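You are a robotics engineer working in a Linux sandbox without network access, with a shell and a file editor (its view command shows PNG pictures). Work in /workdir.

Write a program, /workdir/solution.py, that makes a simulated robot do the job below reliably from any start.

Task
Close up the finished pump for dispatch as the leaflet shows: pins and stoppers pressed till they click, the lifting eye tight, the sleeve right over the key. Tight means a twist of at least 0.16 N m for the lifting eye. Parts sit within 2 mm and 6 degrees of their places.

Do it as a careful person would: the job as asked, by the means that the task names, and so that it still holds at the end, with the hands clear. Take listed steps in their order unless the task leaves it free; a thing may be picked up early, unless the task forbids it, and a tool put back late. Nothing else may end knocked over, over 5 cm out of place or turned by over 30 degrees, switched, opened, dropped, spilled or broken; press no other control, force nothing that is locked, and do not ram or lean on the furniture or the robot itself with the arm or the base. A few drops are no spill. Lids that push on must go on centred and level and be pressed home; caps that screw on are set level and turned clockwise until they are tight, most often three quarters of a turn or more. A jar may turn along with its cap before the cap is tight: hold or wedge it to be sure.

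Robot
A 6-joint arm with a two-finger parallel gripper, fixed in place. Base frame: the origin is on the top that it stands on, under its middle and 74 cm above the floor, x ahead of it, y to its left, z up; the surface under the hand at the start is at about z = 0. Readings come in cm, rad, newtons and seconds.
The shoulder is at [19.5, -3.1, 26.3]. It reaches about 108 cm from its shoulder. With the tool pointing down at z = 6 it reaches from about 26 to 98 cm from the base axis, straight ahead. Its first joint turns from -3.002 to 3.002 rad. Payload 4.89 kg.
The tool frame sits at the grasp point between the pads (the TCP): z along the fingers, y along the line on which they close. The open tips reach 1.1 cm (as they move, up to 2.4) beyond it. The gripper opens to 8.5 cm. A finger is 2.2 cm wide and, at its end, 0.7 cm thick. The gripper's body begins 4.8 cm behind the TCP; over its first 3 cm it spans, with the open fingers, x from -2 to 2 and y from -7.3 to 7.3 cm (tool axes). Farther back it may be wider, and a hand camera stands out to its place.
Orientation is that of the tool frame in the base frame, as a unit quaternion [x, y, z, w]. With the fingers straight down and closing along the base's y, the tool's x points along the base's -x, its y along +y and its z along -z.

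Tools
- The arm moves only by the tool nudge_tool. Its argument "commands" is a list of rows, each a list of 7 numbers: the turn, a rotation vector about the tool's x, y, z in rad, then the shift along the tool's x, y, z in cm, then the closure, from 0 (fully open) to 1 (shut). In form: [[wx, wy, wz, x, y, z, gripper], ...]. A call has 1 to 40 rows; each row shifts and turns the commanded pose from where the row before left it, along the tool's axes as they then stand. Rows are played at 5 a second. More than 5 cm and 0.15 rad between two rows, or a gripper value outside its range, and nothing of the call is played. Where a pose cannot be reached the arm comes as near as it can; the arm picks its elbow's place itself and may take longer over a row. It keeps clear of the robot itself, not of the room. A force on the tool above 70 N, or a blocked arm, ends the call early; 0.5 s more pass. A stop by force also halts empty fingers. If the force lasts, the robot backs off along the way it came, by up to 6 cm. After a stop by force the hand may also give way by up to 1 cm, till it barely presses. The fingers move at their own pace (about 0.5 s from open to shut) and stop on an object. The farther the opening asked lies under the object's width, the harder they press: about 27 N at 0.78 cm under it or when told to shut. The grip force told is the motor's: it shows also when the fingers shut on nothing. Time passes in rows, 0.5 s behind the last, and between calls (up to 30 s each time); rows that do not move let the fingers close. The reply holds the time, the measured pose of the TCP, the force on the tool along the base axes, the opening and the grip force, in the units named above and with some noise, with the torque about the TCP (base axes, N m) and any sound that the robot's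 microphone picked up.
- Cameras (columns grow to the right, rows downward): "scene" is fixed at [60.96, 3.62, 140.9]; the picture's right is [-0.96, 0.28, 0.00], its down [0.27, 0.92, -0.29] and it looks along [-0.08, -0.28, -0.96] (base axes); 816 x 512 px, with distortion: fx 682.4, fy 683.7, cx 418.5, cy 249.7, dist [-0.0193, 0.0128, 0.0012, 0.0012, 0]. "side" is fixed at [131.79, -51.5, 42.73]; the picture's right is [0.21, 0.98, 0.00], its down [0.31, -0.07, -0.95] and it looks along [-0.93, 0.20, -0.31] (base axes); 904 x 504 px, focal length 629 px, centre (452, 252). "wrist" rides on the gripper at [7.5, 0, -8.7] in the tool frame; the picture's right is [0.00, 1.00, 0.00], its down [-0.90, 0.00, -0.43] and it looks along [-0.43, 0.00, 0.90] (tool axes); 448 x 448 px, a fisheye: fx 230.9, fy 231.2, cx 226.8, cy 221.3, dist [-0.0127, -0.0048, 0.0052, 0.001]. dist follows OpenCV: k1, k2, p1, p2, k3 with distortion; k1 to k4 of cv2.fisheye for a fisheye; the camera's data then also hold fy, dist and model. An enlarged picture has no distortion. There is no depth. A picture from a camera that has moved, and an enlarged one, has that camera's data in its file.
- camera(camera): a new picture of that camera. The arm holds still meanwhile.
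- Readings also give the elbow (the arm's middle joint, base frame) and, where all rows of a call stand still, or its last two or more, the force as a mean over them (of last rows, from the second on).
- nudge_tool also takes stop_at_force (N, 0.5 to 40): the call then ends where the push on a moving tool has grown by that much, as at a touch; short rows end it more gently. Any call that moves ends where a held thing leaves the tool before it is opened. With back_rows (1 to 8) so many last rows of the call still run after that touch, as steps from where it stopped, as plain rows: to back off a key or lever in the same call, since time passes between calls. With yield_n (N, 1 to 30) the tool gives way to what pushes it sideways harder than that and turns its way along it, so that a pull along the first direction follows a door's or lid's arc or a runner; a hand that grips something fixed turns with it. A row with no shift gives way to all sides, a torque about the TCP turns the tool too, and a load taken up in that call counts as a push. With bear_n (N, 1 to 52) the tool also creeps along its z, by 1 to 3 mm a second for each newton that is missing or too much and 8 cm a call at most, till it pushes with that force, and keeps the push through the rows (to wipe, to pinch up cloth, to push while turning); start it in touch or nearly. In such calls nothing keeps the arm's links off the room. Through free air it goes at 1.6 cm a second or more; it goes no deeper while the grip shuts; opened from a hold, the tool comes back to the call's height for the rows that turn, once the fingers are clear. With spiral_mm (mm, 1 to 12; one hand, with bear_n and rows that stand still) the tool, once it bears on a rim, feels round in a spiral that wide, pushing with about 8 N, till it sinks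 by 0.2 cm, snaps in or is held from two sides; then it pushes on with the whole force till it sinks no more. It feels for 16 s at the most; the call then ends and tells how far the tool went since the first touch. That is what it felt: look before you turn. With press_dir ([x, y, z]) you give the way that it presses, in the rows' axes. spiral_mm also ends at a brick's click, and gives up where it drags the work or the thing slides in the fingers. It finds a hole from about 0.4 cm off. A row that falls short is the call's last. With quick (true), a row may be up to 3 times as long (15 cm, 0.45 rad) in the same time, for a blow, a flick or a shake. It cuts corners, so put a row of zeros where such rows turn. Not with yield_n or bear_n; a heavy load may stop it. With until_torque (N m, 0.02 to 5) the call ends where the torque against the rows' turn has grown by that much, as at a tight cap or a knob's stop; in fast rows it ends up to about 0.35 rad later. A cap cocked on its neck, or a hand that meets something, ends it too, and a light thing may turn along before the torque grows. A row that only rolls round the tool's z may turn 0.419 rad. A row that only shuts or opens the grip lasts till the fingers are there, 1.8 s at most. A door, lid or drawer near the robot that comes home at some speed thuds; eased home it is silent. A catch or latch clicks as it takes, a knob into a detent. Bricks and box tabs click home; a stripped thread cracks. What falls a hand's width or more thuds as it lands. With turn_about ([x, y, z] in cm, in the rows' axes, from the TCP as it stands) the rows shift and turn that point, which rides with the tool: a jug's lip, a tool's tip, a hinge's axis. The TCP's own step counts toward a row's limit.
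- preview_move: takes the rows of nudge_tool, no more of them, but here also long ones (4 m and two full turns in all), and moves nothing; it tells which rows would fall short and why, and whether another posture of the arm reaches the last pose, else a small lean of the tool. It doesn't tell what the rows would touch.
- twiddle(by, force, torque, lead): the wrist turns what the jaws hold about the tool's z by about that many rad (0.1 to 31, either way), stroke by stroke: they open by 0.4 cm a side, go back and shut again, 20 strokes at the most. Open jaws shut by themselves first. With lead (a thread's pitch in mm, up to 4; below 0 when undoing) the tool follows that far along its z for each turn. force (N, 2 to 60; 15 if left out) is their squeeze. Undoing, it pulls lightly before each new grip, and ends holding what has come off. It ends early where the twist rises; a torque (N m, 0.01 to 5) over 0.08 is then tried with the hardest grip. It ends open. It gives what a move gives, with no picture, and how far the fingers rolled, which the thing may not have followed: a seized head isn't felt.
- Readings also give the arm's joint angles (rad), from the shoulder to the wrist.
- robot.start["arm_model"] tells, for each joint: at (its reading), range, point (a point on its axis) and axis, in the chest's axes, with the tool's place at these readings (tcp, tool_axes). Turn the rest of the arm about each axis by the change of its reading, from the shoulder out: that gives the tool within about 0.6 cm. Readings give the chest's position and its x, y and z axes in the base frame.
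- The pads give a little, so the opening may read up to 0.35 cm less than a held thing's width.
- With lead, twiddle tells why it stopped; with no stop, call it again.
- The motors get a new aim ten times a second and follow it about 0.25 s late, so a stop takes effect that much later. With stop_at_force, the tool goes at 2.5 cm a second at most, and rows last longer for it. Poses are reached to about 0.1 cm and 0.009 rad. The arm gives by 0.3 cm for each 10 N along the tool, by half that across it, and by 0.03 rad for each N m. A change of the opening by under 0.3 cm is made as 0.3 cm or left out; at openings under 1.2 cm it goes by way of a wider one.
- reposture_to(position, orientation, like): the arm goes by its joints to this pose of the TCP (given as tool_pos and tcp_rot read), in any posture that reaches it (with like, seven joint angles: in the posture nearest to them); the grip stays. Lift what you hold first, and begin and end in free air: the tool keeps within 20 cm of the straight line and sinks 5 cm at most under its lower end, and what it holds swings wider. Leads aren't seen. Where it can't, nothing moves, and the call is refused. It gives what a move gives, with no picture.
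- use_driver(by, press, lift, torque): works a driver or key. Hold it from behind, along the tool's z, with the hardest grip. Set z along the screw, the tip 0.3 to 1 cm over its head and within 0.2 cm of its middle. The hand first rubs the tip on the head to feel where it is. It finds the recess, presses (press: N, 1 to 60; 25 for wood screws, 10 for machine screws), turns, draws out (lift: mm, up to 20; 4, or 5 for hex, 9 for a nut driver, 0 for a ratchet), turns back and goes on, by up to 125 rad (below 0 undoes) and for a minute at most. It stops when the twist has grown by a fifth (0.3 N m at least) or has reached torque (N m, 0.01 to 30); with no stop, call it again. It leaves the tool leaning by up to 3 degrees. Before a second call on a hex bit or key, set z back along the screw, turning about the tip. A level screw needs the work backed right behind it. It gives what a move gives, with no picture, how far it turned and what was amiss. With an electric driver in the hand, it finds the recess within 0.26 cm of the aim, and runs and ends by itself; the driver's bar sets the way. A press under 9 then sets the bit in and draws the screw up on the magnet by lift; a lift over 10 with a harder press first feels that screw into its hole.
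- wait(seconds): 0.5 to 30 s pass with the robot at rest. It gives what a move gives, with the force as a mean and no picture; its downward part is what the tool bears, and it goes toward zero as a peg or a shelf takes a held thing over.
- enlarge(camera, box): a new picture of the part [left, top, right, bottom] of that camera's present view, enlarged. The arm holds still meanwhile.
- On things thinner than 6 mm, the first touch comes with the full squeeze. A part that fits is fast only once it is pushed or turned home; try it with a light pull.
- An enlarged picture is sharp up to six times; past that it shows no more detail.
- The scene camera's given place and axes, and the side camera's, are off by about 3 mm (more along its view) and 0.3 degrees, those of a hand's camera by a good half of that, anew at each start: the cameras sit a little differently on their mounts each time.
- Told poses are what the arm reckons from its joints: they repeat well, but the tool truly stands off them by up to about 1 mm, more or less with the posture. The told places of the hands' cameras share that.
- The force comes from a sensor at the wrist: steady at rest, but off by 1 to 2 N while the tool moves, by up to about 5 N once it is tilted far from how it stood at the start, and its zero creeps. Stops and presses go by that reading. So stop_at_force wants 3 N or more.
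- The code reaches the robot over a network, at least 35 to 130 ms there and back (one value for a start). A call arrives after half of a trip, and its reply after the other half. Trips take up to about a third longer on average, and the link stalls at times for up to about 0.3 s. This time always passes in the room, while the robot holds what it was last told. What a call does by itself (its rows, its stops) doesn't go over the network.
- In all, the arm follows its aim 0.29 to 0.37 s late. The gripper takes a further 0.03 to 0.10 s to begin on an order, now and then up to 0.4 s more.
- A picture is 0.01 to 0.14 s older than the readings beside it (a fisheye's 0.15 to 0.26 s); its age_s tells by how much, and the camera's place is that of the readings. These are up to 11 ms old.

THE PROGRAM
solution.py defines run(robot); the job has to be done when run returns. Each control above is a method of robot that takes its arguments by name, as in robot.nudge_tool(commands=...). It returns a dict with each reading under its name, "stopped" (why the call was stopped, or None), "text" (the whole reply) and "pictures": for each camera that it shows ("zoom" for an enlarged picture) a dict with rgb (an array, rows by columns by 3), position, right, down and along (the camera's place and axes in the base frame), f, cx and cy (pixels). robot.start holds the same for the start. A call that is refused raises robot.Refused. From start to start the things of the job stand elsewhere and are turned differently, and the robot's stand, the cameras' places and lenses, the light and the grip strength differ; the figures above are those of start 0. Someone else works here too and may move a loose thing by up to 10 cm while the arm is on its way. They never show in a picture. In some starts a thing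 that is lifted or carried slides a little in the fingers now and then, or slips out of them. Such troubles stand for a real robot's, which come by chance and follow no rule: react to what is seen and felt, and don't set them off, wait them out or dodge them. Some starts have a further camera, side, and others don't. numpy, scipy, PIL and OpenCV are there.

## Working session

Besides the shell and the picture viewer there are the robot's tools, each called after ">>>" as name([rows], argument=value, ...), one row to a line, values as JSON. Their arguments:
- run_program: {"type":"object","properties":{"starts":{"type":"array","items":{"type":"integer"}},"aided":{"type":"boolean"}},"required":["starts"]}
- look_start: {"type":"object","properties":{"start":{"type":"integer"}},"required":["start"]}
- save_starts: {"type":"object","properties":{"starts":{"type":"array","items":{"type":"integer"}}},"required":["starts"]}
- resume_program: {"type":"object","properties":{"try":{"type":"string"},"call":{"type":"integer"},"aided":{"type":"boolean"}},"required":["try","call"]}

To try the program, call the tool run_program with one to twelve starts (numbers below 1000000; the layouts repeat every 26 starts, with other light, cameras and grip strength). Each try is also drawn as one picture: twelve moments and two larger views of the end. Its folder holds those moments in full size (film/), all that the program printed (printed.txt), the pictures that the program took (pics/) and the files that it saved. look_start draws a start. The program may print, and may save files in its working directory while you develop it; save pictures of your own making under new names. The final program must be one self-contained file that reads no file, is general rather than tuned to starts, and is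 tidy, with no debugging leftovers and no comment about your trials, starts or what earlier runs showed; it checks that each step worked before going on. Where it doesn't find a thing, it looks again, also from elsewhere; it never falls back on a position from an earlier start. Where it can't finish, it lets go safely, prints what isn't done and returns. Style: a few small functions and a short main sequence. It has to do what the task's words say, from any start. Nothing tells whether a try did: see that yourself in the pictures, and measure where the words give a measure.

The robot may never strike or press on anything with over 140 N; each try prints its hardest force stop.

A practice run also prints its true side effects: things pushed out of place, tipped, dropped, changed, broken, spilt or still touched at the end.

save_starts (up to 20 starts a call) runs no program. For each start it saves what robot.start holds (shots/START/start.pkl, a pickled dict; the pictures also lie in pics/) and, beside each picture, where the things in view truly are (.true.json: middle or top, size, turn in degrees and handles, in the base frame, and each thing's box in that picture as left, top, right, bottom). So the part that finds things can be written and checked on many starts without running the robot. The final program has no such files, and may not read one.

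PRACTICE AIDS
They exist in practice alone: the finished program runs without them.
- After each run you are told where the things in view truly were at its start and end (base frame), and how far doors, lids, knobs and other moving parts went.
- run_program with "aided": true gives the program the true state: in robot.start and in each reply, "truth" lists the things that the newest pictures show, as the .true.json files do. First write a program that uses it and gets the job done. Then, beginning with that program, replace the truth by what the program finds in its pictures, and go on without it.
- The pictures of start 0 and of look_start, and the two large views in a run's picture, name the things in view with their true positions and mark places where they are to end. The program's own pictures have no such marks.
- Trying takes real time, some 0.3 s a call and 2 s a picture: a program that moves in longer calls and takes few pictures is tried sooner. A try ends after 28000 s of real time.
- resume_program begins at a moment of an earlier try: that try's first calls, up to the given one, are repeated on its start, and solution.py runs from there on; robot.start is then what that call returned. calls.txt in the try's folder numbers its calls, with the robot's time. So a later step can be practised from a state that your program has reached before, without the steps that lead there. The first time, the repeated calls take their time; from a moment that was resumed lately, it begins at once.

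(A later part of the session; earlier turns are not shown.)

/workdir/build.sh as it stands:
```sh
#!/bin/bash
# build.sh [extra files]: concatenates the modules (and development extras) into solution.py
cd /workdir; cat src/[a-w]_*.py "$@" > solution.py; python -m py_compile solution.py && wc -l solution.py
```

```bash
cd /workdir; cat src/e_arm.py src/f_parts.py src/g_plan.py
```

```text
# ---------------------------------------------------------------- working the robot

GIVE = 0.03                       # how far the arm gives for each newton


class Arm:
    """The robot's controls, with its last readings and the corrections for its cameras."""

    def __init__(self, robot):
        self.robot, self.closure = robot, 0.0
        self.held = self.hold = None                  # a part in the tool's frame, and how it is held
        self.mount_error, self.scene_error, self.clicks = pose(), pose(), 0
        self.note(robot.start)
        self.aim = self.pose                          # the commanded pose

    def note(self, reply):
        self.pose = pose(reply['tool_pos'], Rotation.from_quat(reply['tcp_rot']).as_rotvec())
        self.force, self.torque = np.array(reply.get('mean force', reply['ft_force'])), np.array(reply['torque'])  #DEV
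        self.opening, self.squeeze = reply['gripper_width'], reply['gripper_force']
        self.stopped, self.text = reply.get('stopped'), reply.get('text', '')
        self.clicks += 'snap' in self.text or 'click' in self.text
        for line in self.text.split('\n'):  #DEV
            if line.startswith('heard') and 'snap' not in line or 'left the tool' in line: note('HEARD', line[:90])  #DEV

    def is_holding(self):
        if self.held is None:
            return False
        return self.squeeze > 0.5 if self.hold.soft else abs(self.opening - self.hold.width) < 0.45

    def send(self, rows, **options):
        commands = [[*map(float, row), self.closure] for row in rows]
        self.note(self.robot.nudge_tool(commands=commands, **options))

    def play(self, tools, step=4.6, **options):
        """Goes through these poses; returns whether it got through them all."""
        rows, here = [], frame(self.aim[:3, 0], self.aim[:3, 2], self.pose[:3, 3])
        for tool in tools:
            turn, shift = turn_between(here, tool), tool[:3, 3] - here[:3, 3]
            count = max(1, math.ceil(max(norm(turn) / 0.145, norm(shift) / step)))
            rows += [[*turn / count, *shift @ (here @ pose(turn=turn * i / count))[:3, :3] / count]
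                     for i in range(count)]
            self.aim = here = tool
        for first in range(0, len(rows), 39):
            self.send([*rows[first:first + 39], np.zeros(6)], **options)
            if self.stopped or 'out of reach' in self.text:
                self.aim = self.pose
                return False
        return True

    def move(self, *tools):
        if not self.play(tools):
            raise Setback(f'the arm was stopped: {self.stopped or "out of reach"}')

    def settle(self, tool):
        """Goes to this pose, and corrects once if it is missed."""
        self.move(tool)
        if norm(tool[:3, 3] - self.pose[:3, 3]) > 0.04:
            self.move(tool)

    def travel(self, goal, things):
        self.move(*route(self.pose, goal, hand_balls(self.opening, self.held), things))

    def feel(self, goal, force, step=0.1):
        """Goes straight on until the push has grown by force; returns how far it is from the goal."""
        way = unit(goal[:3, 3] - self.pose[:3, 3])
        self.play([goal], step, stop_at_force=force)
        return (goal[:3, 3] - self.pose[:3, 3]) @ way

    def bear(self, way, force, rows, **options):
        """Keeps pushing in this direction for so many rows."""
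        press_dir = [*map(float, way @ self.pose[:3, :3])]
        self.send(np.zeros((rows, 6)), bear_n=force, press_dir=press_dir, **options)
        self.aim = self.pose

    def grip(self, opening):
        self.closure = float(np.clip(1 - opening / 8.5, 0, 1))
        self.send([np.zeros(6)])

    def enlarge(self, camera, middle, half_height):
        size = np.array(self.robot.start['pictures'][camera]['rgb'].shape[1::-1])
        half = size / 2 * np.clip(2 * half_height / size[1], 1 / 6, 1)
        middle = np.clip(middle, half, size - half)
        box = [*map(float, middle - half), *map(float, middle + half)]
        shot = self.robot.enlarge(camera=camera, box=box)['pictures']['zoom']
        return shot, frame(shot['right'], shot['along'], shot['position'])

    def scene_picture(self, place=np.zeros(3), reach=1000):
        """A picture from the scene camera of what lies within reach of place."""
        lens = self.robot.start['pictures']['scene']
        whole = Picture(lens, self.scene_error @ frame(lens['right'], lens['along'], lens['position']))
        shot, told = self.enlarge('scene', whole.project(place), reach * whole.pixels_per_cm(place))
        return Picture(shot, self.scene_error @ told)

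    def hand_picture(self, place, reach):
        """A picture from the hand's camera of what lies within reach of place."""
        lens = self.robot.start['pictures']['wrist']
        way = apply(inv(self.pose @ HAND_CAMERA), place[None])[0]
        middle = (lens['cx'], lens['cy']) + lens['f'] * unit(way[:2]) * math.acos(unit(way)[2])
        shot, told = self.enlarge('wrist', middle, lens['f'] * min(0.8, math.atan(reach / norm(way))))
        return Picture(shot, told @ self.mount_error, [fingers(self.pose, self.opening)])


# ---------------------------------------------------------------- how the parts lie and are handled

@dataclass(eq=False)
class Hold:
    """A way to take a part: the point between the pads and the lines along which they may close."""
    height: float                 # of that point, on the part's z
    axes: list
    width: float
    bite: float                   # how far the pads reach down past that point
    soft: bool = False
    risk: float = 0.0             # a cost for taking it so
    firm: bool = True             # false if it only serves to bring the part within better reach

    @property
    def wide(self):
        return self.width + (0.5 if self.soft else 0.9)

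    @property
    def shut(self):
        return 0.7 * self.width if self.soft else self.width - 0.8

    @property
    def gripped(self):
        """The opening while the part is held."""
        return self.shut if self.soft else self.width


@dataclass
class Kind:
    cue: callable                 # what gives it away in a picture
    sure: float                   # the least match that counts as a sighting
    rests: list                   # turns in which it can lie on the bench
    fold: int = 1                 # how often it looks the same in a turn about its z
    holds: list = ()
    perches: list = ()            # (holder, place) where it may stand ready
    entry: float = 0.0            # how deep it goes into its seat
    caught: float = 0.0           # within this distance from home it has passed the seat's rim
    rim: float = 0.0              # how high the seat's surroundings stand
    short: tuple = (0, 0)         # how far from home it may be let go: least, most
    push: float = 0.0             # the force with which the fingers set it in


ROUND = 24
UPRIGHT, LYING, UPTURNED = 0 * Y, PI / 2 * Y, PI * Y
ALL_ROUND = list(spins(ROUND)[:, :3, 1])


def slanted(axes, degrees):
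    """These axes, raised and lowered toward the part's z."""
    angle = math.radians(degrees)
    return [math.cos(angle) * axis + side * math.sin(angle) * Z for axis in axes for side in (-1, 1)]


def seal_kind(width, perch):
    holds = [Hold(0.25, ALL_ROUND, width, bite, soft=True, risk=risk) for bite, risk in ((0.55, 0), (0.15, 8))]
    return Kind(DARK, 0.7, [UPRIGHT], ROUND, holds, [('rest', (perch, 0, 1.4))],
                entry=0.5, caught=0.5, rim=0.5, short=(0.5, 1.15))


COVER = Kind(RED, 0.65, [UPRIGHT], 2, [Hold(1.4, ALL_ROUND, 2, 0.65)], entry=0.8, caught=0.3, push=8)
KINDS = {
    'rest': Kind(BLUE, 0.5, [UPRIGHT]),
    'rack': Kind(BLUE, 0.5, [UPRIGHT]),
    'large cover': COVER,
    'small cover': COVER,
    'sleeve': Kind(ORANGE, 0.55, [LYING], 8,
                   [Hold(3.15, ALL_ROUND[::3], 5, 1), Hold(3.15, [Z, -Z], 6.3, 0.5, firm=False)],
                   entry=5.9, caught=0.5, push=8),
    'stopper': Kind(YELLOW, 0.55, [UPRIGHT, LYING, UPTURNED], ROUND, [Hold(0.8, ALL_ROUND, 1.96, 0.55)],
                    entry=0.8, caught=0.62, short=(0, 0.45), push=10),
    'eye': Kind(PALE, 0.42, [math.radians(102) * Y], 2,
                [Hold(3.3, [X, -X], 0.88, 1), Hold(2.2, [Y, -Y], 3.8, 0.6),
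                 Hold(2.2, slanted([Y, -Y], 25), 3.8, 0.6, firm=False),
                 Hold(1.4, [Z, -Z, *slanted([Y, -Y], 70)], 5.3, 0.6, firm=False)],
                [('rack', (5.7, 0, 2.2))], entry=1.3, caught=1.15, short=(0.8, 1)),
    'pin': Kind(PALE, 0.42, [LYING], ROUND,
                [Hold(0.65, ALL_ROUND, 1.4, 0.5), Hold(0.9, ALL_ROUND, 1.4, 0.5, risk=1),
                 Hold(0.6, slanted(ALL_ROUND, 22), 1.6, 0.5, risk=1, firm=False),
                 Hold(-0.2, [Z, -Z, *slanted(ALL_ROUND, 70)], 2.85, 0.5, firm=False)],
                [('rack', (*hole, 2.1)) for hole in RACK_HOLES], entry=1.6, caught=0.95, short=(0, 0.85), push=10),
    'large seal': seal_kind(4.8, -5.2),
    'small seal': seal_kind(3.4, 1.2),
    'key': Kind(DARK, 0.55, [UPRIGHT, PI / 2 * X], 2, [Hold(0.7, [Y, -Y], 1, 0.2), Hold(0.7, [X, -X], 4, 0.3)],
                [('rest', (6.2, 0, 1.4))], entry=0.45, caught=0.2, rim=0.4, short=(0, 0.1), push=10),
}


def resting(name, turn):
    """The pose of a part that lies on the bench, turned so, with its middle over the origin."""
    shape, turned = SHAPES[name], pose(turn=turn)
    middle = apply(turned, shape.centre[None])[0]
    return pose((-middle[0], -middle[1], -apply(turned, shape.corners)[:, 2].min())) @ turned


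def ways_to_lie(name):
    kind = KINDS[name]
    return [resting(name, turn) @ spin for turn in kind.rests for spin in spins(kind.fold if turn.any() else 1)]


@dataclass(eq=False)
class Seat:
    """Where a part belongs, in the pump's frame, and in how many turns about z it fits there."""
    name: str
    pose: np.ndarray
    fold: int


SEATS = [
    Seat('large seal', pose((LARGE_PORT, 0, TOP - 0.5)), ROUND),
    Seat('small seal', pose((SMALL_PORT, 0, TOP - 0.5)), ROUND),
    Seat('large cover', pose((LARGE_PORT, 0, TOP)), 2),
    Seat('small cover', pose((SMALL_PORT, 0, TOP)), 2),
    *(Seat('pin', pose((*hole, TOP + 0.5)), ROUND) for hole in PIN_HOLES),
    *(Seat('stopper', pose((*hole, TOP - 0.1)), ROUND) for hole in STOPPER_HOLES),
    Seat('eye', pose((BOSS, 0, TOP)), ROUND),
    Seat('key', pose((KEYWAY, 0, 7.25)), 2),
    Seat('sleeve', pose((-9.95, 0, 6.2), -PI / 2 * Y), 8),
]


# ---------------------------------------------------------------- choosing grasps

TILTS = np.radians([0, 15, -15, 30, -30, 38, -38, 45, -45, 53, -53, 60, -60])
LEVEL = 0.22                      # how far from level the fingers may close
LOOKOUT = 2.0                     # how far before its seat a part is looked at


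@dataclass
class Plan:
    """How to take a part, and the pose to bring it to."""
    hold: Hold
    grip: np.ndarray              # the tool in the part's frame
    goal: np.ndarray
    cost: float
    seated: bool                  # false if the part is only laid down for a better grasp


def grasps(part, holds):
    """Every (hold, tool pose) that closes level on the part, with the pads just deep enough."""
    for hold, tilt in itertools.product(holds, TILTS):
        point = apply(part.pose, hold.height * Z[None])[0]
        sin, cos = math.sin(abs(tilt)), math.cos(tilt)
        behind = hold.bite * sin / cos
        before = min(hold.bite * cos / max(sin, 1e-6), 2.2 / cos - behind)
        axes = np.array(hold.axes) @ part.pose[:3, :3].T
        for axis in axes:
            if abs(axis[2]) < min(LEVEL, abs(axes[:, 2]).min() + 0.05):
                across = unit(axis * (1, 1, 0))
                ahead = math.copysign(1, tilt) * np.cross(across, Z)
                z = sin * ahead - cos * Z
                tip = point - hold.bite * Z - (before - behind) / 2 * ahead + 1.1 * (cos * ahead + sin * Z)
                yield hold, frame(np.cross(across, z), z, tip - tip_reach(hold.width) * z)


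def hover(tools, share=1.0):
    """Tool poses drawn back and up from a part, without bringing a finger nearer to it."""
    back = share * (3 * tools[..., 2, :3] * (1, 0, 1) - 4 * Z)
    result = tools.copy()
    result[..., :3, 3] = apply(tools, back[..., None, :])[..., 0, :]
    return result


def pad_corners(tool, width):
    return apply(tool, np.array([(x, 0, tip_reach(width)) for x in (-1.1, 1.1)]))


def shortfall(name, hold, grip):
    """How far from home the part stands when the pads come down to its seat's rim."""
    kind = KINDS[name]
    return max(kind.short[0], kind.rim + 0.1 - pad_corners(grip, hold.gripped)[:, 2].min())


def sight_cost(tools, place, things):
    """A cost for each tool pose whose camera can't see the place."""
    eyes = (tools @ HAND_CAMERA)[:, None, :3, 3]
    rays = place + unit(eyes - place) * np.arange(3, 20, 0.8)[:, None]
    return 3.0 * (distances(things, rays, 1).min(1) < 0.9)


def visit_cost(tools, hold, place, things, more=()):
    """The cost of coming to each tool pose with the fingers open, and of leaving it."""
    hand = hand_balls(hold.wide)
    cost = crowding(tools, hand, things) + 0.8 * np.arccos(-tools[:, 2, 2].clip(-1, 1)) ** 2
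    for station in (hover(tools), hover(tools, 0.3), raised(tools, 3), *more):
        open_ = np.isfinite(cost)
        cost[open_] += 0.2 * crowding(station[open_], hand, things)
    return cost + sight_cost(hover(tools), place, things)


def ranked_grasps(part, holds, things, shunned):
    """The grasps that can be taken as (cost, hold, grip), the cheapest first."""
    ranked = []
    for hold, group in itertools.groupby(grasps(part, holds), lambda grasp: grasp[0]):
        tools = np.array([tool for _, tool in group])
        costs = visit_cost(tools, hold, part.centre, things) + hold.risk
        if hold.soft:
            costs += 3 * crowding(raised(tools, 0.1), hand_balls(hold.shut), things)
        for bad in shunned:
            costs += 6 * np.exp(-norm(tools - bad, axis=(1, 2)) / 0.7)
        ranked += [(cost, hold, inv(part.pose) @ tool) for cost, tool in zip(costs, tools) if cost < np.inf]
    return sorted(ranked, key=lambda grasp: grasp[0])


def best_way_in(name, hold, grip, goals, things):
    """Of the part's alike poses in its seat, the cheapest for this grip: (cost, pose)."""
    kind, short = KINDS[name], shortfall(name, hold, grip)
    if short > kind.short[1] + 1e-6:
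        return np.inf, None
    ends, midway, before = (goals @ pose(out * Z) @ grip
                            for out in (short, kind.entry / 2 + 1, kind.entry + LOOKOUT))
    costs = visit_cost(ends, hold, goals[0, :3, 3], things, [midway, before]) + 0.5 * short
    return costs.min(), goals[costs.argmin()]


def direct_plan(part, goals, things, shunned=()):
    """The cheapest way to carry the part straight into its seat, if there is one."""
    best, holds = None, [hold for hold in KINDS[part.name].holds if hold.firm]
    for cost, hold, grip in ranked_grasps(part, holds, things, shunned)[:40]:
        if best and cost >= best.cost - 0.3:
            break
        more, goal = best_way_in(part.name, hold, grip, goals, things)
        if cost + more < (best.cost if best else np.inf):
            best = Plan(hold, grip, goal, cost + more, True)
    return best


def ways_down(lies, hold, grip, spots, things):
    """Ways to lay a held part on the bench in one of these lies, as (cost, pose), the cheapest first."""
    lies = [lie for lie in lies if abs((lie @ grip)[2, 1]) < LEVEL and (lie @ grip)[2, 2] < -0.45]
    ways = []
    for spot, lie in itertools.product(spots, lies):
        drop = max(0, 0.1 - pad_corners(lie @ grip, hold.gripped)[:, 2].min())
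        if drop < 0.7:
            goals = pose(spot) @ spins(12) @ lie
            ways += zip(visit_cost(raised(goals @ grip, drop), hold, spot + Z, things) + 2 * drop, goals)
    return sorted((way for way in ways if way[0] < np.inf), key=lambda way: way[0])


def detour_plan(part, goals, things, spots, shunned=()):
    """A way to lay the part down elsewhere, so that it can be carried to its seat from there."""
    plans = []
    for cost, hold, grip in ranked_grasps(part, KINDS[part.name].holds, things, shunned)[:12]:
        for more, lie in ways_down(ways_to_lie(part.name), hold, grip, spots, things)[:20:2]:
            onward = direct_plan(part.at(lie), goals, things)
            plans += [Plan(hold, grip, lie, 3 + cost + more + onward.cost, False)] if onward else []
        if plans:
            return min(plans, key=lambda plan: plan.cost)
    return None
```

```bash
cd /workdir; cat src/h_find.py
```

```text
# ---------------------------------------------------------------- finding things

WANTED = ['rest', 'rack', *(seat.name for seat in SEATS)]
WORK_AREA = 55                    # how far from the pump things are looked for


@dataclass
class Bench:
    """What is known to stand on the bench."""
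    pump: Thing
    fixed: list = field(default_factory=list)
    loose: list = field(default_factory=list)
    fitted: list = field(default_factory=list)        # parts in their seats, in the pump's frame
    ground: list = field(default_factory=list)        # places where the bench has borne something

    def assembly(self):
        return [self.pump, *(part.at(self.pump.pose @ part.pose) for part in self.fitted)]

    def things(self, but=None):
        return [STAND, *self.assembly(), *self.fixed, *(t for t in self.loose if t is not but)]

    def lacks(self, name):
        return sum(thing.name == name for thing in self.loose + self.fitted) < WANTED.count(name)

    def is_free(self, place):
        parts = [thing for thing in self.loose if KINDS[thing.name].holds]
        return all(norm(part.centre - place) > min(2.5, 0.7 * part.shape.radius) for part in parts)


def bearing(place):
    return math.atan2(place[1] - SHOULDER[1], place[0] - SHOULDER[0])


def stand_by(arm, angle, things):
    """Takes the hand high up, toward this bearing."""
    arm.travel(links(np.array([[np.clip(angle, -1.8, 1.8), 0, 1.5, 1.5, PI / 2, 0]]))[0][0], things)


def find_pump(arm):
    shape, ahead = SHAPES['pump'], bearing(arm.pose[:3, 3])
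    for swing in (0, 1, -1):
        if swing:
            stand_by(arm, ahead + swing, [STAND])
        picture = arm.scene_picture()
        for spot in spots(picture, shape, detailed, TOP)[:25]:
            guesses = [Thing('pump', shape, pose(spot * (1, 1, 0)) @ spin) for spin in spins(90)]
            score, pump = best_of(guesses, picture, 9)
            if score > 0.45:
                return pump
    raise Setback('the pump is not in sight')


def viewpoints(place, back, things, tilts=(0, 0.4, -0.4, 0.8)):
    """Tool poses that point at the place from so far back, and the cost of each."""
    tools = np.array([pose(place) @ spins(12) @ pose(turn=(PI + tilt) * Y) @ pose(-back * Z) for tilt in tilts])
    tools = tools.reshape(-1, 4, 4)
    costs = crowding(tools, hand_balls(8.5), things) + crowding(raised(tools, -3), hand_balls(8.5), things)
    return tools, costs + sight_cost(tools, place, things) + 2 + 2 * tools[:, 2, 2]


def go_and_look(arm, place, back, things, tilts=(0, 0.4, -0.4, 0.8), earlier=()):
    """Points the hand at the place, from another side than in the earlier pictures, if it can."""
    tools, costs = viewpoints(place, back, things, tilts)
    costs += 0.03 * norm(tools - arm.pose, axis=(1, 2))
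    for picture in earlier:
        apart = unit((tools @ HAND_CAMERA)[:, :3, 3] - place) - unit(picture.eye - place)
        costs += 3 * np.exp(-(norm(apart, axis=1) / 0.5) ** 2)
    if costs.min() < np.inf:
        arm.travel(tools[costs.argmin()], things)
    return costs.min() < np.inf


def reconcile(rough, sightings):
    """The pump's pose, and the camera's error on its mount, that explain these (picture, pump) best."""
    slack = np.array([1, 1, 0.05, 0.001, 0.001, 0.03, 0.2, 0.2, 0.2, 0.004, 0.004, 0.004])
    points = np.array([(x, y, TOP) for x in range(-8, 16, 2) for y in (-4, 0, 4)])

    def poses(amounts):
        shift, turn, camera_shift, camera_turn = np.split(amounts * slack, 4)
        return rough.pose @ pose(shift, turn), pose(camera_shift, camera_turn)

    def misses(amounts):
        (pump_pose, mount), rows = poses(amounts), [amounts]
        for picture, pump in sightings:
            seen = apply(pump.pose, points)
            drawn = apply(picture.pose @ inv(picture.pose @ mount) @ pump_pose, points)
            miss = (picture.project(drawn) - picture.project(seen))[picture.shows(seen)]
            rows.append(miss.ravel() / picture.pixels_per_cm(seen.mean(0)) / (0.02 * len(miss) ** 0.5))
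        return np.concatenate(rows)

    return poses(least_squares(misses, np.zeros(12)).x)


def calibrate(arm, bench):
    """Looks at the pump from several sides, which tells its pose and how both cameras sit."""
    pictures, sightings, rough, arm.mount_error = [], [], bench.pump, pose()
    for x, back, tilts in ((2, 20, [0]), (SMALL_PORT, 9, [0]), (LARGE_PORT, 9, [0]), (SMALL_PORT, 10, [0.5, -0.5]),
                           (LARGE_PORT, 10, [0.5, -0.5]), (BOSS, 8, [0])):
        place = apply(rough.pose, np.array([(x, 0, TOP)]))[0]
        if go_and_look(arm, place, back, bench.things(), tilts, pictures):
            pictures.append(arm.hand_picture(place, 0.45 * back + 4))
            pump = best_of([rough], pictures[-1], 2.5)[1]
            score, pump = refined(pump, pictures[-1], pose(place), [0.3, 0.3, 0.3, 0.005, 0.005, 0.02], 0.4)
            sightings += [(pictures[-1], pump)] if score > 0.4 else []
    if len(sightings) < 3:
        raise Setback('the pump is not where the scene camera shows it')
    pump_pose, arm.mount_error = reconcile(rough, sightings)
    bench.pump, arm.scene_error = rough.at(pump_pose), pump_pose @ inv(rough.pose) @ arm.scene_error


def find_leaflet(pump, picture):
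    """The leaflet, which stands alongside the pump: (match, thing)."""
    guesses = [Thing('leaflet', SHAPES['leaflet'], pump.pose @ side @ pose((x, y, 0), turn * Z))
               for side in spins(2) for x in (-12, -4, 4, 12) for y in (18, 26, 34, 42)
               for turn in np.linspace(-0.48, 0.48, 17)]
    return best_of(guesses, picture, 5.5)


def find_bins(bench, picture):
    """Boxes round the tall blue things."""
    ticks = np.arange(-90, 90)
    cells = np.stack(np.meshgrid(ticks, ticks, [0]), -1)[:, :, 0]
    ground = apply(bench.pump.pose, cells)
    blue = cv2.morphologyEx(BLUE(picture, 1).astype(np.uint8), cv2.MORPH_CLOSE, np.ones((7, 7)))
    tall = np.min([cv2.remap(blue, picture.project(ground + z * Z).astype(np.float32), None,
                             cv2.INTER_NEAREST, borderMode=cv2.BORDER_REPLICATE) for z in (1, 12)], 0)
    tall *= picture.shows(ground + Z) & (distances([bench.pump, *bench.loose], ground + Z, 4) > 3)
    for x, y, wide, deep, area in cv2.connectedComponentsWithStats(tall)[2][1:]:
        if area > 50:
            shape = Shape(1, plain=[Block(wide / 2 + 1, deep / 2 + 1, 1, 0, 14)])
            yield Thing('bin', shape, bench.pump.pose @ pose(cells[y, x] + (wide / 2, deep / 2, 0)))


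def turned(thing, angle):
    return thing.at(pose(thing.centre, angle * Z) @ pose(-thing.centre) @ thing.pose)


def turned_about(thing):
    """The thing, turned on the spot in each way that looks different."""
    fold = KINDS[thing.name].fold if abs(thing.pose[2, 2]) > 0.99 else 1
    count = 2 * math.ceil(thing.shape.radius / thing.shape.grain)
    return [turned(thing, 2 * PI * i / count) for i in range(1 if fold == ROUND else count // fold)]


def sightings(name, picture, bench):
    """Where things of this name seem to be, as (match, thing): on their holders, then on the bench."""
    kind, shape, known = KINDS[name], SHAPES[name], bench.things()
    perched = [Thing(name, shape, holder.pose @ pose(place))
               for holder in bench.loose for holder_name, place in kind.perches if holder.name == holder_name]
    yield [best_of(turned_about(thing), picture, 0.4, known) for thing in perched]
    places = spots(picture, shape, kind.cue, 1)
    places = places[~picture.hidden(places * (1, 1, 0.2), known)]
    yield [best_of([guess for turn in kind.rests for guess in turned_about(
        Thing(name, shape, pose(place * (1, 1, 0)) @ resting(name, turn)))], picture, 0.7 * shape.radius, known)
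        for place in places if norm(place - bench.pump.centre) < WORK_AREA and bench.is_free(place)]


def confirm(rough, picture, bench):
    """Adds the thing to the bench if this closer picture bears it out, either way round."""
    known, guesses = bench.things(), turned_about(rough)
    thing = best_of(guesses, picture, 0.6, known)[1]
    score, thing = surest(best_of([way], picture, 0, known) for way in (thing, turned(thing, PI)))
    note('confirm', thing.name, score, thing.centre, thing=thing)  #DEV
    if score > KINDS[thing.name].sure:
        bench.loose.append(thing)
        bench.ground.append(thing.centre[:2])


def views(arm, bench):
    """Ever more views of the bench as (camera, place, reach): the scene camera's, then the hand's."""
    places = apply(bench.pump.pose, np.array(sorted(grid(WORK_AREA, 24), key=lambda p: abs(p) @ (1, 3, 0))))
    for side in (1.3, -1.3):
        stand_by(arm, bearing(bench.pump.centre) + side, bench.things())
        yield arm.scene_picture, places[0], 1000
        yield from [(arm.scene_picture, thing.centre, thing.shape.radius + 1)
                    for thing in bench.loose if not KINDS[thing.name].holds]
        yield from [(arm.scene_picture, place, 20) for place in places]
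    for place in places:
        if go_and_look(arm, place, 26, bench.things()):
            yield arm.hand_picture, place, 17


def survey(arm, bench):
    """Finds the holders, and all the parts that aren't fitted yet, afresh."""
    bench.loose = []
    for camera, place, reach in views(arm, bench):
        picture = camera(place, reach)
        for name in KINDS:
            sharp = SHAPES[name].grain * picture.pixels_per_cm(place) > 0.6
            batches = sightings(name, picture, bench)
            while sharp and bench.lacks(name) and (batch := next(batches, None)) is not None:
                for score, rough in sorted(batch, key=lambda sighting: -sighting[0]):
                    if score > 0.75 * KINDS[name].sure and bench.lacks(name) and bench.is_free(rough.centre):
                        confirm(rough, camera(rough.centre, rough.shape.radius + 1), bench)
        if not any(map(bench.lacks, KINDS)):
            return


def find_mouth(arm, bench, sleeve):
    """Looks at one end of the sleeve, to make sure which is the open one."""
    tools, costs = viewpoints(sleeve.centre, 10, bench.things())
    facing = unit((tools @ HAND_CAMERA)[:, :3, 3] - sleeve.centre) @ sleeve.pose[:3, 2]
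    best = np.argmin(costs - 8 * abs(facing).clip(0, 0.7))
    if costs[best] == np.inf:
        return
    arm.travel(tools[best], bench.things())
    picture, others = arm.hand_picture(sleeve.centre, 5.5), bench.things(but=sleeve)
    score, open_toward = best_of([turned(sleeve, PI * (facing[best] > 0))], picture, 0.6, others)
    note('mouth', score, match(Thing('mouth', MOUTH, open_toward.pose), picture, others), facing[best], thing=open_toward, tool=arm.pose, w=arm.opening)  #DEV
    if score < 0.8 * KINDS['sleeve'].sure:
        raise Setback('the sleeve is not where it was')
    is_open = match(Thing('mouth', MOUTH, open_toward.pose), picture, others) > 0.4
    sleeve.pose = turned(open_toward, 0 if is_open else PI).pose


def take_stock(arm):
    """Learns where everything stands."""
    bench = Bench(find_pump(arm))
    sighted = []
    for side in (1.3, -1.3):
        stand_by(arm, bearing(bench.pump.centre) + side, bench.things())
        picture = arm.scene_picture()
        sighted.append((*find_leaflet(bench.pump, picture), picture))
        if sighted[-1][0] > 0.4:
            break
    score, leaflet, picture = surest(sighted)
    note('leaflet', score, leaflet.pose[:3, 3], thing=leaflet)  #DEV
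    bench.fixed = [leaflet]
    calibrate(arm, bench)
    leaflet.pose = arm.scene_error @ leaflet.pose
    note('pump', bench.pump.pose[:3, 3], arm.mount_error[:3, 3], pump=bench.pump, mount=arm.mount_error, scene=arm.scene_error)  #DEV
    survey(arm, bench)
    bench.fixed += find_bins(bench, picture)
    return bench
```

```bash
cd /workdir; cat src/i_skills.py; cat x/log.py
```

```text
# ---------------------------------------------------------------- looking at a seat

def pump_shift(bench, picture, place, screens):
    """How the pump appears moved near the place in this picture, through the arm's small errors."""
    slack = [0.1, 0.1, 0.1, 0.002, 0.002, 0.005]
    return align(bench.assembly(), [picture], pose(place), slack, 0.3, screens)


def part_at(bench, seat):
    """The seat's part, as it would sit there."""
    return Thing(seat.name, SHAPES[seat.name], bench.pump.pose @ seat.pose)


def seal_in_view(home, pictures):
    """The seal in its port or on the port's rim; None if the port's blue ledge lies bare."""
    radius, overhang = home.shape.blocks[0].half_x + 0.1, 0
    rim = apply(home.pose @ spins(48), np.array([(radius, -0.01, 0.5), (radius, 0.01, 0.5)]))
    for picture in pictures:
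        edges = nearest_edges(picture, picture.project(rim), 0.5 * picture.pixels_per_cm(home.centre))[0]
        beyond = norm((picture.place_of(edges, rim[0, 0, 2]) - home.centre)[:, :2], axis=1) - radius
        overhang = max(overhang, np.percentile(beyond, 90))
    face, flange = (apply(home.pose, circle(radius + more, 0.45)) for more in (-0.4, 0.25))
    tint = np.mean([picture.blueness(face) - picture.blueness(flange) for picture in pictures])
    for back, picture in ((2, pictures[0]), (0, pictures[1])): note('examine', home.name, overhang, tint, thing=home, camera=picture.pose, back=back, screens=picture.screens[0].pose, w=5)  #DEV
    if overhang > 0.11:
        return best_of([home.at(home.pose @ pose(0.35 * Z))], pictures[0], radius)[1]
    return home if tint < 0.11 else None


def part_in_view(home, pictures, others):
    """The part in its seat or just above it; None if there is none."""
    kind, grain, fits = KINDS[home.name], home.shape.grain, []
    for out in np.linspace(0, kind.entry, 1 + math.ceil(kind.entry / 0.6)):
        guesses = [home.at(home.pose @ pose(out * Z) @ way)
                   for way in spins(48)[:1 if kind.fold == ROUND else 48 // kind.fold]]
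        part = search(guesses, pictures[0], grid(0.7 if out else 0.2, grain), 0.6 * grain, others)
        part.pose = align([part], pictures, part.pose, [0.15, 0.15, 0.3, 0.05, 0.05, 0.1], 0.35, others) @ part.pose
        fits.append((np.mean([match(part, picture, others) for picture in pictures]), part))
    score, part = surest(fits)
    for back, picture in ((2, pictures[0]), (0, pictures[1])): note('examine', home.name, score, match(part, picture, others), np.array([f[0] for f in fits]), (inv(home.pose) @ part.pose)[:3, 3], turn_between(home.pose, part.pose), thing=part, camera=picture.pose, back=back, screens=picture.screens[0].pose, w=1)  #DEV
    return part if score > kind.sure else None


def examine(arm, bench, seat):
    """The part that lies in or on the seat, as seen from two sides; None if there is none."""
    home, pictures = part_at(bench, seat), []
    for _ in range(2):
        go_and_look(arm, home.centre, 6 + home.shape.radius, [*bench.things(), home], earlier=pictures)
        picture = arm.hand_picture(home.centre, home.shape.radius + 2.5)
        picture.pose = inv(pump_shift(bench, picture, home.centre, [home])) @ picture.pose
        pictures.append(picture)
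    return seal_in_view(home, pictures) if 'seal' in seat.name else part_in_view(home, pictures, bench.assembly())


def misfit(bench, seat, part):
    """How far the part is off its seat: sideways, outward, and in its turn."""
    home = part_at(bench, seat)
    offset = (part.centre - home.centre) @ home.pose[:3, :3]
    turns = np.array([turn_between(home.pose @ spin, part.pose) for spin in spins(seat.fold)])
    return norm(offset[:2]), offset[2], norm(turns * (1, 1, seat.fold < ROUND), axis=1).min()


def is_home(bench, seat, part):
    return part is not None and np.all(np.less(misfit(bench, seat, part), (0.25, 0.2, 0.11)))


def is_started(bench, seat, part):
    """Whether the part has found its seat, and only has to be nudged, pressed or screwed home."""
    limits = (2 if 'seal' in seat.name else 0.3, KINDS[seat.name].caught + 0.1, 0.2)
    return part is not None and seat.name in FASTENERS and np.all(np.less(misfit(bench, seat, part), limits))


# ---------------------------------------------------------------- fetching a part

def free_spots(bench, part):
    """A few places on the bench, within easy reach, with much room round them."""
    places = apply(bench.pump.pose, grid(WORK_AREA, 2)) * (1, 1, 0)
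    hull = cv2.convexHull(np.float32(bench.ground))
    inside = np.array([cv2.pointPolygonTest(hull, (x, y), True) for x, y, _ in places])
    room = np.minimum(distances(bench.things(but=part), places + 0.3 * Z, 10), inside + part.shape.radius + 2)
    merit = room - 0.25 * (abs(norm((places - SHOULDER)[:, :2], axis=1) - 60) - 12).clip(0)
    merit[(room < part.shape.radius + 1) | (inside < 0)] = -np.inf
    chosen = []
    while merit.max() > -np.inf and len(chosen) < 4:
        chosen.append(places[merit.argmax()])
        merit[norm(places - chosen[-1], axis=1) < 8] = -np.inf
    return chosen


def is_on_pump(part):
    return part.centre[2] > 5


def choose(bench, seat, shunned):
    """The part that is easiest to bring to this seat, or that is in its way, and the plan for it."""
    goals = bench.pump.pose @ seat.pose @ spins(seat.fold)
    parts = [part for part in bench.loose if part.name == seat.name]
    parts = list(filter(is_on_pump, parts)) or parts
    options = [(part, direct_plan(part, goals, bench.things(but=part), shunned)) for part in parts]
    if not any(plan and plan.cost < 7 + plan.hold.risk for _, plan in options):
        options += [(part, detour_plan(part, goals, bench.things(but=part), free_spots(bench, part), shunned))
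                    for part in parts]
    options = [(part, plan) for part, plan in options if plan]
    if not options:
        raise Setback(f'no {seat.name} is to be had')
    return min(options, key=lambda option: option[1].cost)


def in_fingers(arm, part, hold, grip):
    """The part in the tool's frame, once the fingers have centred it and perhaps squashed it."""
    held = part.at(inv(arm.pose) @ part.pose)
    held.pose[1, 3] = inv(grip)[1, 3]
    if hold.soft:
        held.shape = seal_shape(hold.width / 2, (arm.opening + 0.15) / hold.width)
        held.pose = frame(unit(np.cross(Y, held.pose[:3, 2])), held.pose[:3, 2], held.pose[:3, 3])
    return held


def pick_up(arm, bench, part, plan):
    arm.grip(plan.hold.wide)
    arm.travel(hover(part.pose @ plan.grip), bench.things())
    picture = arm.hand_picture(part.centre, part.shape.radius + 1.2)
    score, seen = best_of([part], picture, 0.6, bench.things(but=part))
    note('hover', part.name, score, seen.centre - part.centre, thing=seen, tool=arm.pose, w=arm.opening)  #DEV
    if score < 0.8 * KINDS[part.name].sure:
        raise Setback(f'the {part.name} is not where it was')
    tool = seen.pose @ plan.grip
    arm.settle(hover(tool, 0.25))
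    if arm.feel(tool, 5, 0.2) < 0.2:
        arm.grip(plan.hold.shut)
        arm.held, arm.hold = in_fingers(arm, seen, plan.hold, plan.grip), plan.hold
    note('gripped', arm.opening, arm.squeeze, plan.hold.width, (inv(tool) @ arm.pose)[:3, 3], bool(arm.held))  #DEV
    if not arm.is_holding():
        let_go(arm, plan.hold)
        raise Setback(f'the fingers missed the {part.name}')
    bench.loose.remove(part)
    way_out = part.pose[:3, 2] * (KINDS[part.name].entry + LOOKOUT) if is_on_pump(part) else 3.5 * Z
    arm.move(pose(way_out) @ arm.pose)


def let_go(arm, hold):
    """Opens the fingers and draws back."""
    arm.held = None
    arm.grip(hold.wide)
    arm.move(hover(arm.pose))


def check_grip(arm):
    if not arm.is_holding():
        raise Setback(f'the {arm.held.name} slipped out of the fingers')


def lay_down(arm, bench, lie):
    part, tool = Thing(arm.held.name, SHAPES[arm.held.name], lie), lie @ inv(arm.held.pose)
    tool = raised(tool, max(0, 0.1 - pad_corners(tool, arm.hold.gripped)[:, 2].min()))
    arm.travel(raised(tool, 3), bench.things())
    check_grip(arm)
    arm.move(raised(tool, 1.5))
    arm.feel(tool, 4)
    let_go(arm, arm.hold)
    bench.loose.append(part)


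def put_aside(arm, bench):
    """Lays the held part on a free spot, tilted as little as its lie on the bench allows."""
    grip, name = inv(arm.held.pose), arm.held.name
    upright = resting(name, turn_between(pose(), pose(turn=PI * Y) @ arm.held.pose))
    for lies in (ways_to_lie(name), [upright]):
        ways = ways_down(lies, arm.hold, grip, free_spots(bench, arm.held), bench.things())
        if ways:
            return lay_down(arm, bench, ways[0][1])
    raise Setback(f'there is no room to put the {name} down')


def fetch(arm, bench, seat, shunned):
    """Gets a part for the seat into the hand, by way of a better place if need be; returns its goal."""
    for _ in range(3):
        for part in bench.loose:
            if part.name == seat.name == 'sleeve' and not is_on_pump(part):
                find_mouth(arm, bench, part)
        part, plan = choose(bench, seat, shunned)
        note('PLAN', seat.name, plan.cost, plan.seated, part.centre, 'width', plan.hold.width, 'tilts', np.degrees(np.arccos(-np.array([(part.pose @ plan.grip)[2, 2], (plan.goal @ plan.grip)[2, 2]]).clip(-1, 1))).round())  #DEV
        shunned.append(part.pose @ plan.grip)
        pick_up(arm, bench, part, plan)
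        if plan.seated:
            return plan.goal
        lay_down(arm, bench, plan.goal)
    raise Setback(f'the {seat.name} does not come to lie well')


# ---------------------------------------------------------------- fitting a part

def find_in_hand(arm, picture, screens):
    """The held part as the picture shows it: as it was gripped, unless it has plainly slid."""
    part, grain = arm.held.at(arm.pose @ arm.held.pose), arm.held.shape.grain
    pads = arm.pose @ pose((tip_reach(arm.opening) - 0.5) * Z)
    score, steady = refined(part, picture, pads, [0.2, 0.1, 0.05, 0.02, 0.03, 0.04], 0.35, screens)
    guesses = [steady.at(pads @ pose(turn=angle * Y) @ inv(pads) @ steady.pose) for angle in np.linspace(-0.6, 0.6, 9)]
    slid = search(guesses, picture, grid(1, grain) @ pads[:3, [0, 2, 1]].T, 0.6 * grain, screens)
    better, slid = refined(slid, picture, pads, [0.2, 0.03, 0.2, 0.02, 0.15, 0.04], 0.2, screens)
    note('hand', part.name, score, (inv(pads) @ steady.pose @ inv(part.pose) @ pads)[:3, 3], turn_between(pads, steady.pose @ inv(part.pose) @ pads), 'SLID' if better > score + 0.1 else 'slid', better, (inv(pads) @ slid.pose @ inv(part.pose) @ pads)[:3, 3], turn_between(pads, slid.pose @ inv(part.pose) @ pads), arm.squeeze, thing=slid if better > score + 0.1 else steady, tool=arm.pose, w=arm.opening)  #DEV
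    return slid if better > score + 0.1 else steady


def line_up(arm, bench, goal):
    """Looks at the held part before its seat: corrects its pose in the hand and returns the seat's."""
    arm.travel(goal @ pose((KINDS[arm.held.name].entry + LOOKOUT) * Z) @ inv(arm.held.pose), bench.things())
    check_grip(arm)
    part = arm.held.at(arm.pose @ arm.held.pose)
    picture = arm.hand_picture((part.centre + goal[:3, 3]) / 2, part.shape.radius + 3)
    part = find_in_hand(arm, picture, bench.assembly())
    arm.held.pose = inv(arm.pose) @ part.pose
    note('pump', (pump_shift(bench, picture, goal[:3, 3], [part]) @ goal)[:3, 3] - goal[:3, 3])  #DEV
    return pump_shift(bench, picture, goal[:3, 3], [part]) @ goal


def try_in(arm, goal):
    """Feels the held part into its seat, as far as the fingers can take it; returns whether it went."""
    kind, grip, inward = KINDS[arm.held.name], inv(arm.held.pose), -goal[:3, 2]
    short = shortfall(arm.held.name, arm.hold, grip)

    def is_in():
        note('in', (inv(goal) @ arm.pose @ arm.held.pose)[:3, 3], short, arm.force, bool(arm.stopped), arm.clicks, arm.squeeze)  #DEV
        check_grip(arm)
        return (inv(goal) @ arm.pose @ arm.held.pose)[2, 3] < max(kind.caught, short + 0.15)

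    if short > kind.short[1] + 0.3:
        raise Setback(f'the {arm.held.name} has slid too far in the fingers')
    arm.settle(goal @ pose((kind.entry + 0.6) * Z) @ grip)
    arm.feel(goal @ pose((short - GIVE * kind.push) * Z) @ grip, max(4, kind.push))
    if kind.push and not is_in():
        arm.bear(inward, kind.push, 3, spiral_mm=4)
        note('SPIRAL', arm.text[-130:])  #DEV
    if is_in() and kind.push and short < 0.1:
        arm.bear(inward, kind.push, 12, yield_n=2)
    if is_in():
        return True
    arm.move(goal @ pose((kind.entry + LOOKOUT) * Z) @ grip)
    return False


def set_in(arm, bench, goal):
    if not any(try_in(arm, line_up(arm, bench, goal)) for _ in range(3)):
        raise Setback(f'the {arm.held.name} does not go in')
    let_go(arm, arm.hold)


def centre_seal(arm, bench, seat):
    """Nudges a seal that has stayed on its port's rim to the middle, from two sides in turn."""
    if not is_started(bench, seat, seal := examine(arm, bench, seat)) or is_home(bench, seat, seal):
        return seal
    home, hold = part_at(bench, seat), KINDS[seat.name].holds[1]
    tools = np.array([tool for _, tool in grasps(home.at(home.pose @ pose(0.5 * Z)), [hold])])
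    costs, way = visit_cost(tools, hold, home.centre, bench.things()), unit((seal.centre - home.centre) * (1, 1, 0))
    for _ in range(2):
        tool = tools[np.argmin(costs - 10 * abs(tools[:, :3, 1] @ way))]
        arm.grip(hold.width + 2.6)
        arm.travel(raised(tool, 2), bench.things())
        arm.feel(tool, 4)
        arm.grip(hold.width - 0.15)
        let_go(arm, hold)
        way = tool[:3, 0]
    return examine(arm, bench, seat)


def press(arm, bench, seat):
    """Presses a pin or a stopper with the shut fingertips until it clicks home."""
    part = part_at(bench, seat)
    top = apply(part.pose, part.shape.corners.max(0) * Z[None])[0]
    tools, _ = viewpoints(top, tip_reach(0), bench.things(), [0, 0.25, -0.25])
    tools = np.array([raised(tool, 1.1 * abs(tool[2, 0])) for tool in tools])
    costs = crowding(raised(tools, 0.1), hand_balls(0), bench.things()) + crowding(hover(tools), hand_balls(0), [])
    tool = tools[np.argmin(costs + 20 * abs(tools[:, 2, 0]) + 0.2 * norm(tools - arm.pose, axis=(1, 2)))]
    arm.grip(0)
    arm.travel(raised(tool, 3), [*bench.things(), part])
    arm.settle(raised(tool, 1.5))
    for force in (26, 38):
        out = arm.feel(raised(tool, -GIVE * force - 0.4), force) - GIVE * force - 0.4
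        note('press', out, arm.force, bool(arm.stopped), arm.clicks, abs(tool[2, 0]))  #DEV
        if out < 0.2:
            break
    arm.move(raised(tool, 3))
    if out >= 0.2:
        raise Setback(f'the {seat.name} sticks before it clicks')
    return examine(arm, bench, seat)


def screw_in(arm, bench, seat):
    """Turns the eye, half a turn at a time, until it is tight."""
    eye = examine(arm, bench, seat)
    if not is_started(bench, seat, eye):
        raise Setback('the eye does not stand in its hole')
    home = part_at(bench, seat)
    across = eye.pose[:3, 0] @ home.pose[:3, :2]
    eye.pose = home.pose @ pose(misfit(bench, seat, eye)[1] * Z, math.atan2(across[1], across[0]) * Z)
    tool = next(tool for _, tool in grasps(eye, KINDS['eye'].holds[:1]))
    roll = joints(tool)[0, 5]
    start = (roll + PI / 2) % PI - PI / 2             # the wrist's angle at which the first stroke begins
    tool = tool @ pose(turn=(start - roll) * Z)
    arm.grip(5.2)
    arm.travel(raised(tool, 4), [*bench.things(), eye])
    for _ in range(24):
        arm.settle(tool)
        arm.grip(0)
        rows = math.ceil((PI / 2 - start) / 0.085)
        arm.send([(0, 0, (PI / 2 - start) / rows, 0, 0, 0)] * rows, bear_n=3, until_torque=0.25)
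        note('stroke', arm.pose[:3, 3], arm.opening, arm.force, arm.torque, (arm.stopped or '')[:50])  #DEV
        arm.aim, tight = arm.pose, 'torque' in (arm.stopped or '')
        tool = raised(tool, arm.pose[2, 3] - tool[2, 3]) @ pose(turn=(-PI / 2 - start) * Z)
        start = -PI / 2
        arm.grip(5.2)
        if tight:
            arm.move(raised(arm.pose, 4))
            return examine(arm, bench, seat)
        arm.move(tool @ pose(turn=PI / 2 * Z))
    raise Setback('the eye does not get tight')


FASTENERS = {'large seal': centre_seal, 'small seal': centre_seal, 'pin': press, 'stopper': press, 'eye': screw_in}


# ---------------------------------------------------------------- the job

def free_hand(arm, bench):
    if arm.is_holding():
        put_aside(arm, bench)
    arm.held = None


def regroup(arm, bench, seat):
    """After a setback: frees the hand and looks for the parts anew; returns the one at the seat, if any."""
    free_hand(arm, bench)
    bench.loose = [thing for thing in bench.loose if not is_on_pump(thing)]
    part = examine(arm, bench, seat)
    if part is None:
        survey(arm, bench)
    return part


def fill(arm, bench, seat):
    """Fills one seat, trying anew where something goes wrong."""
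    shunned, fastened = [], False
    for attempt in range(8):
        try:
            part = regroup(arm, bench, seat) if attempt else None
            if not is_home(bench, seat, part) and (fastened or not is_started(bench, seat, part)):
                fastened = False
                bench.loose += [part] if part else []
                set_in(arm, bench, fetch(arm, bench, seat, shunned))
            fastened = True
            part = FASTENERS.get(seat.name, examine)(arm, bench, seat)
            if not is_home(bench, seat, part):
                raise Setback(f'the {seat.name} does not sit right')
            bench.fitted.append(part.at(inv(bench.pump.pose) @ part.pose))
            return True
        except (Setback, arm.robot.Refused) as trouble:
            print(f'{seat.name}: {trouble}')
    return False


def run(robot):
    arm, bench, todo = Arm(robot), None, list(SEATS)
    try:
        bench = take_stock(arm)
        while todo and fill(arm, bench, todo[0]):
            todo.pop(0)
        free_hand(arm, bench)
        stand_by(arm, bearing(bench.pump.centre) + 1, bench.things())
    except (Setback, robot.Refused) as trouble:
        print(trouble)
    print('Not fitted: ' + ', '.join(seat.name for seat in todo) if todo else 'The pump is closed up.')


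import pickle, time, traceback, base64
class Logged:
    def __init__(s, robot):
        s._r, s.start, s.Refused = robot, dict(robot.start), robot.Refused
        s.log = [('start', {}, s.pack(robot.start))] * (1 + (RESUME['call'] if 'RESUME' in globals() else 0))
    def pack(s, reply):
        out = {k: v for k, v in reply.items() if k != 'pictures'}; out['pictures'] = {}
        for k, p in (reply.get('pictures') or {}).items():
            out['pictures'][k] = {**{a: b for a, b in p.items() if a != 'rgb'}, 'png': cv2.imencode('.png', p['rgb'], [cv2.IMWRITE_PNG_COMPRESSION, 1])[1]}
        return out
    def __getattr__(s, name):
        def call(**kw):
            reply = getattr(s._r, name)(**kw); s.log.append((name, kw, s.pack(reply))); return reply
        return call
NOTES, LINES = [], []
def note(*a, **k):
    NOTES.append((len(ROBOT.log) - 1, a, plain(k)))
    LINES.append(' '.join([f'[{len(ROBOT.log) - 1}]', *[str(np.round(x, 2) if isinstance(x, (float, np.ndarray)) else x) for x in a]]))
_print = print
def print(*a): _print(f'[{len(ROBOT.log) - 1}]', *a); note('PRINT', *a)
def plain(x):
    if isinstance(x, Thing):
        b = x.shape.blocks[0]
        return ('thing', x.name, x.pose.copy(), (b.half_x, b.half_y, b.at[1, 1]))
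    if isinstance(x, (list, tuple)): return [plain(y) for y in x]
    if isinstance(x, dict): return {k: plain(v) for k, v in x.items()}
    return x.copy() if isinstance(x, np.ndarray) else x
def unplain(x):
    if isinstance(x, (list, tuple)) and len(x) >= 3 and isinstance(x[0], str) and x[0] == 'thing':
        shape = Shape(1, plain=[Block(x[3][0], x[3][1], 1, 0, 14)]) if x[1] == 'bin' else seal_shape(x[3][0], x[3][2]) if 'seal' in x[1] and len(x) > 3 else SHAPES.get(x[1])
        return Thing(x[1], shape, x[2])
    if isinstance(x, (list, tuple)): return [unplain(y) for y in x]
    if isinstance(x, dict): return {k: unplain(v) for k, v in x.items()}
    return x
_fill, _take_stock, _run, ALL_SEATS = fill, take_stock, run, list(SEATS)
def fill(arm, bench, seat):
    lenses = {k: {**{a: b for a, b in p.items() if a != 'rgb'}, 'shape': p['rgb'].shape} for k, p in ROBOT.start['pictures'].items()}
    note('STATE', ALL_SEATS.index(seat), seat.name, round(time.process_time()), state=dict(arm={k: v for k, v in vars(arm).items() if k not in ('robot', 'hold')}, bench=vars(bench), lenses=lenses))
    if 'RESUME' in globals() and ALL_SEATS.index(seat) > RESUME['last']: raise KeyboardInterrupt
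    return _fill(arm, bench, seat)
_survey, SURVEYS = survey, []
def survey(arm, bench):
    n = len(ROBOT.log); _survey(arm, bench); SURVEYS.append(len(ROBOT.log) - n)
    note('SURVEY', SURVEYS[-1], 'lacks', [k for k in KINDS if bench.lacks(k)], round(time.process_time()))
    if sum(SURVEYS) > 330: print('too many surveys'); raise KeyboardInterrupt
def take_stock(arm):
    if 'RESUME' not in globals(): return _take_stock(arm)
    state = unplain(RESUME['state']); vars(arm).update(state['arm']); bench = Bench(**state['bench'])
    if 'experiment' in globals(): experiment(arm, bench); raise KeyboardInterrupt
    return bench
def run(robot):
    global ROBOT
    np.set_printoptions(precision=3, suppress=True, linewidth=200)
    ROBOT = Logged(robot); t0 = time.process_time()
    if 'RESUME' in globals():
        ROBOT.start = dict(tool_pos=[0, 0, 0], tcp_rot=[0, 0, 0, 1], ft_force=[0] * 3, torque=[0] * 3, gripper_width=0, gripper_force=0, pictures={k: {**p, 'rgb': np.zeros(p['shape'])} for k, p in RESUME['state']['lenses'].items()})
        del SEATS[:RESUME['seat']]
    if 'ONLY' in globals(): SEATS[:] = [ALL_SEATS[i] for i in ONLY]
    try:
        _run(ROBOT)
    except KeyboardInterrupt: pass
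    except Exception:
        print(traceback.format_exc()[-900:])
    finally:
        pickle.dump((ROBOT.log, NOTES), open('log.pkl', 'wb')); open('notes.txt', 'w').write('\n'.join(LINES) + '\n'); _print('calls', len(ROBOT.log), 'cpu', round(time.process_time() - t0))
```

```bash
cd /workdir; ./build.sh x/log.py
```

```text
1701 solution.py
```

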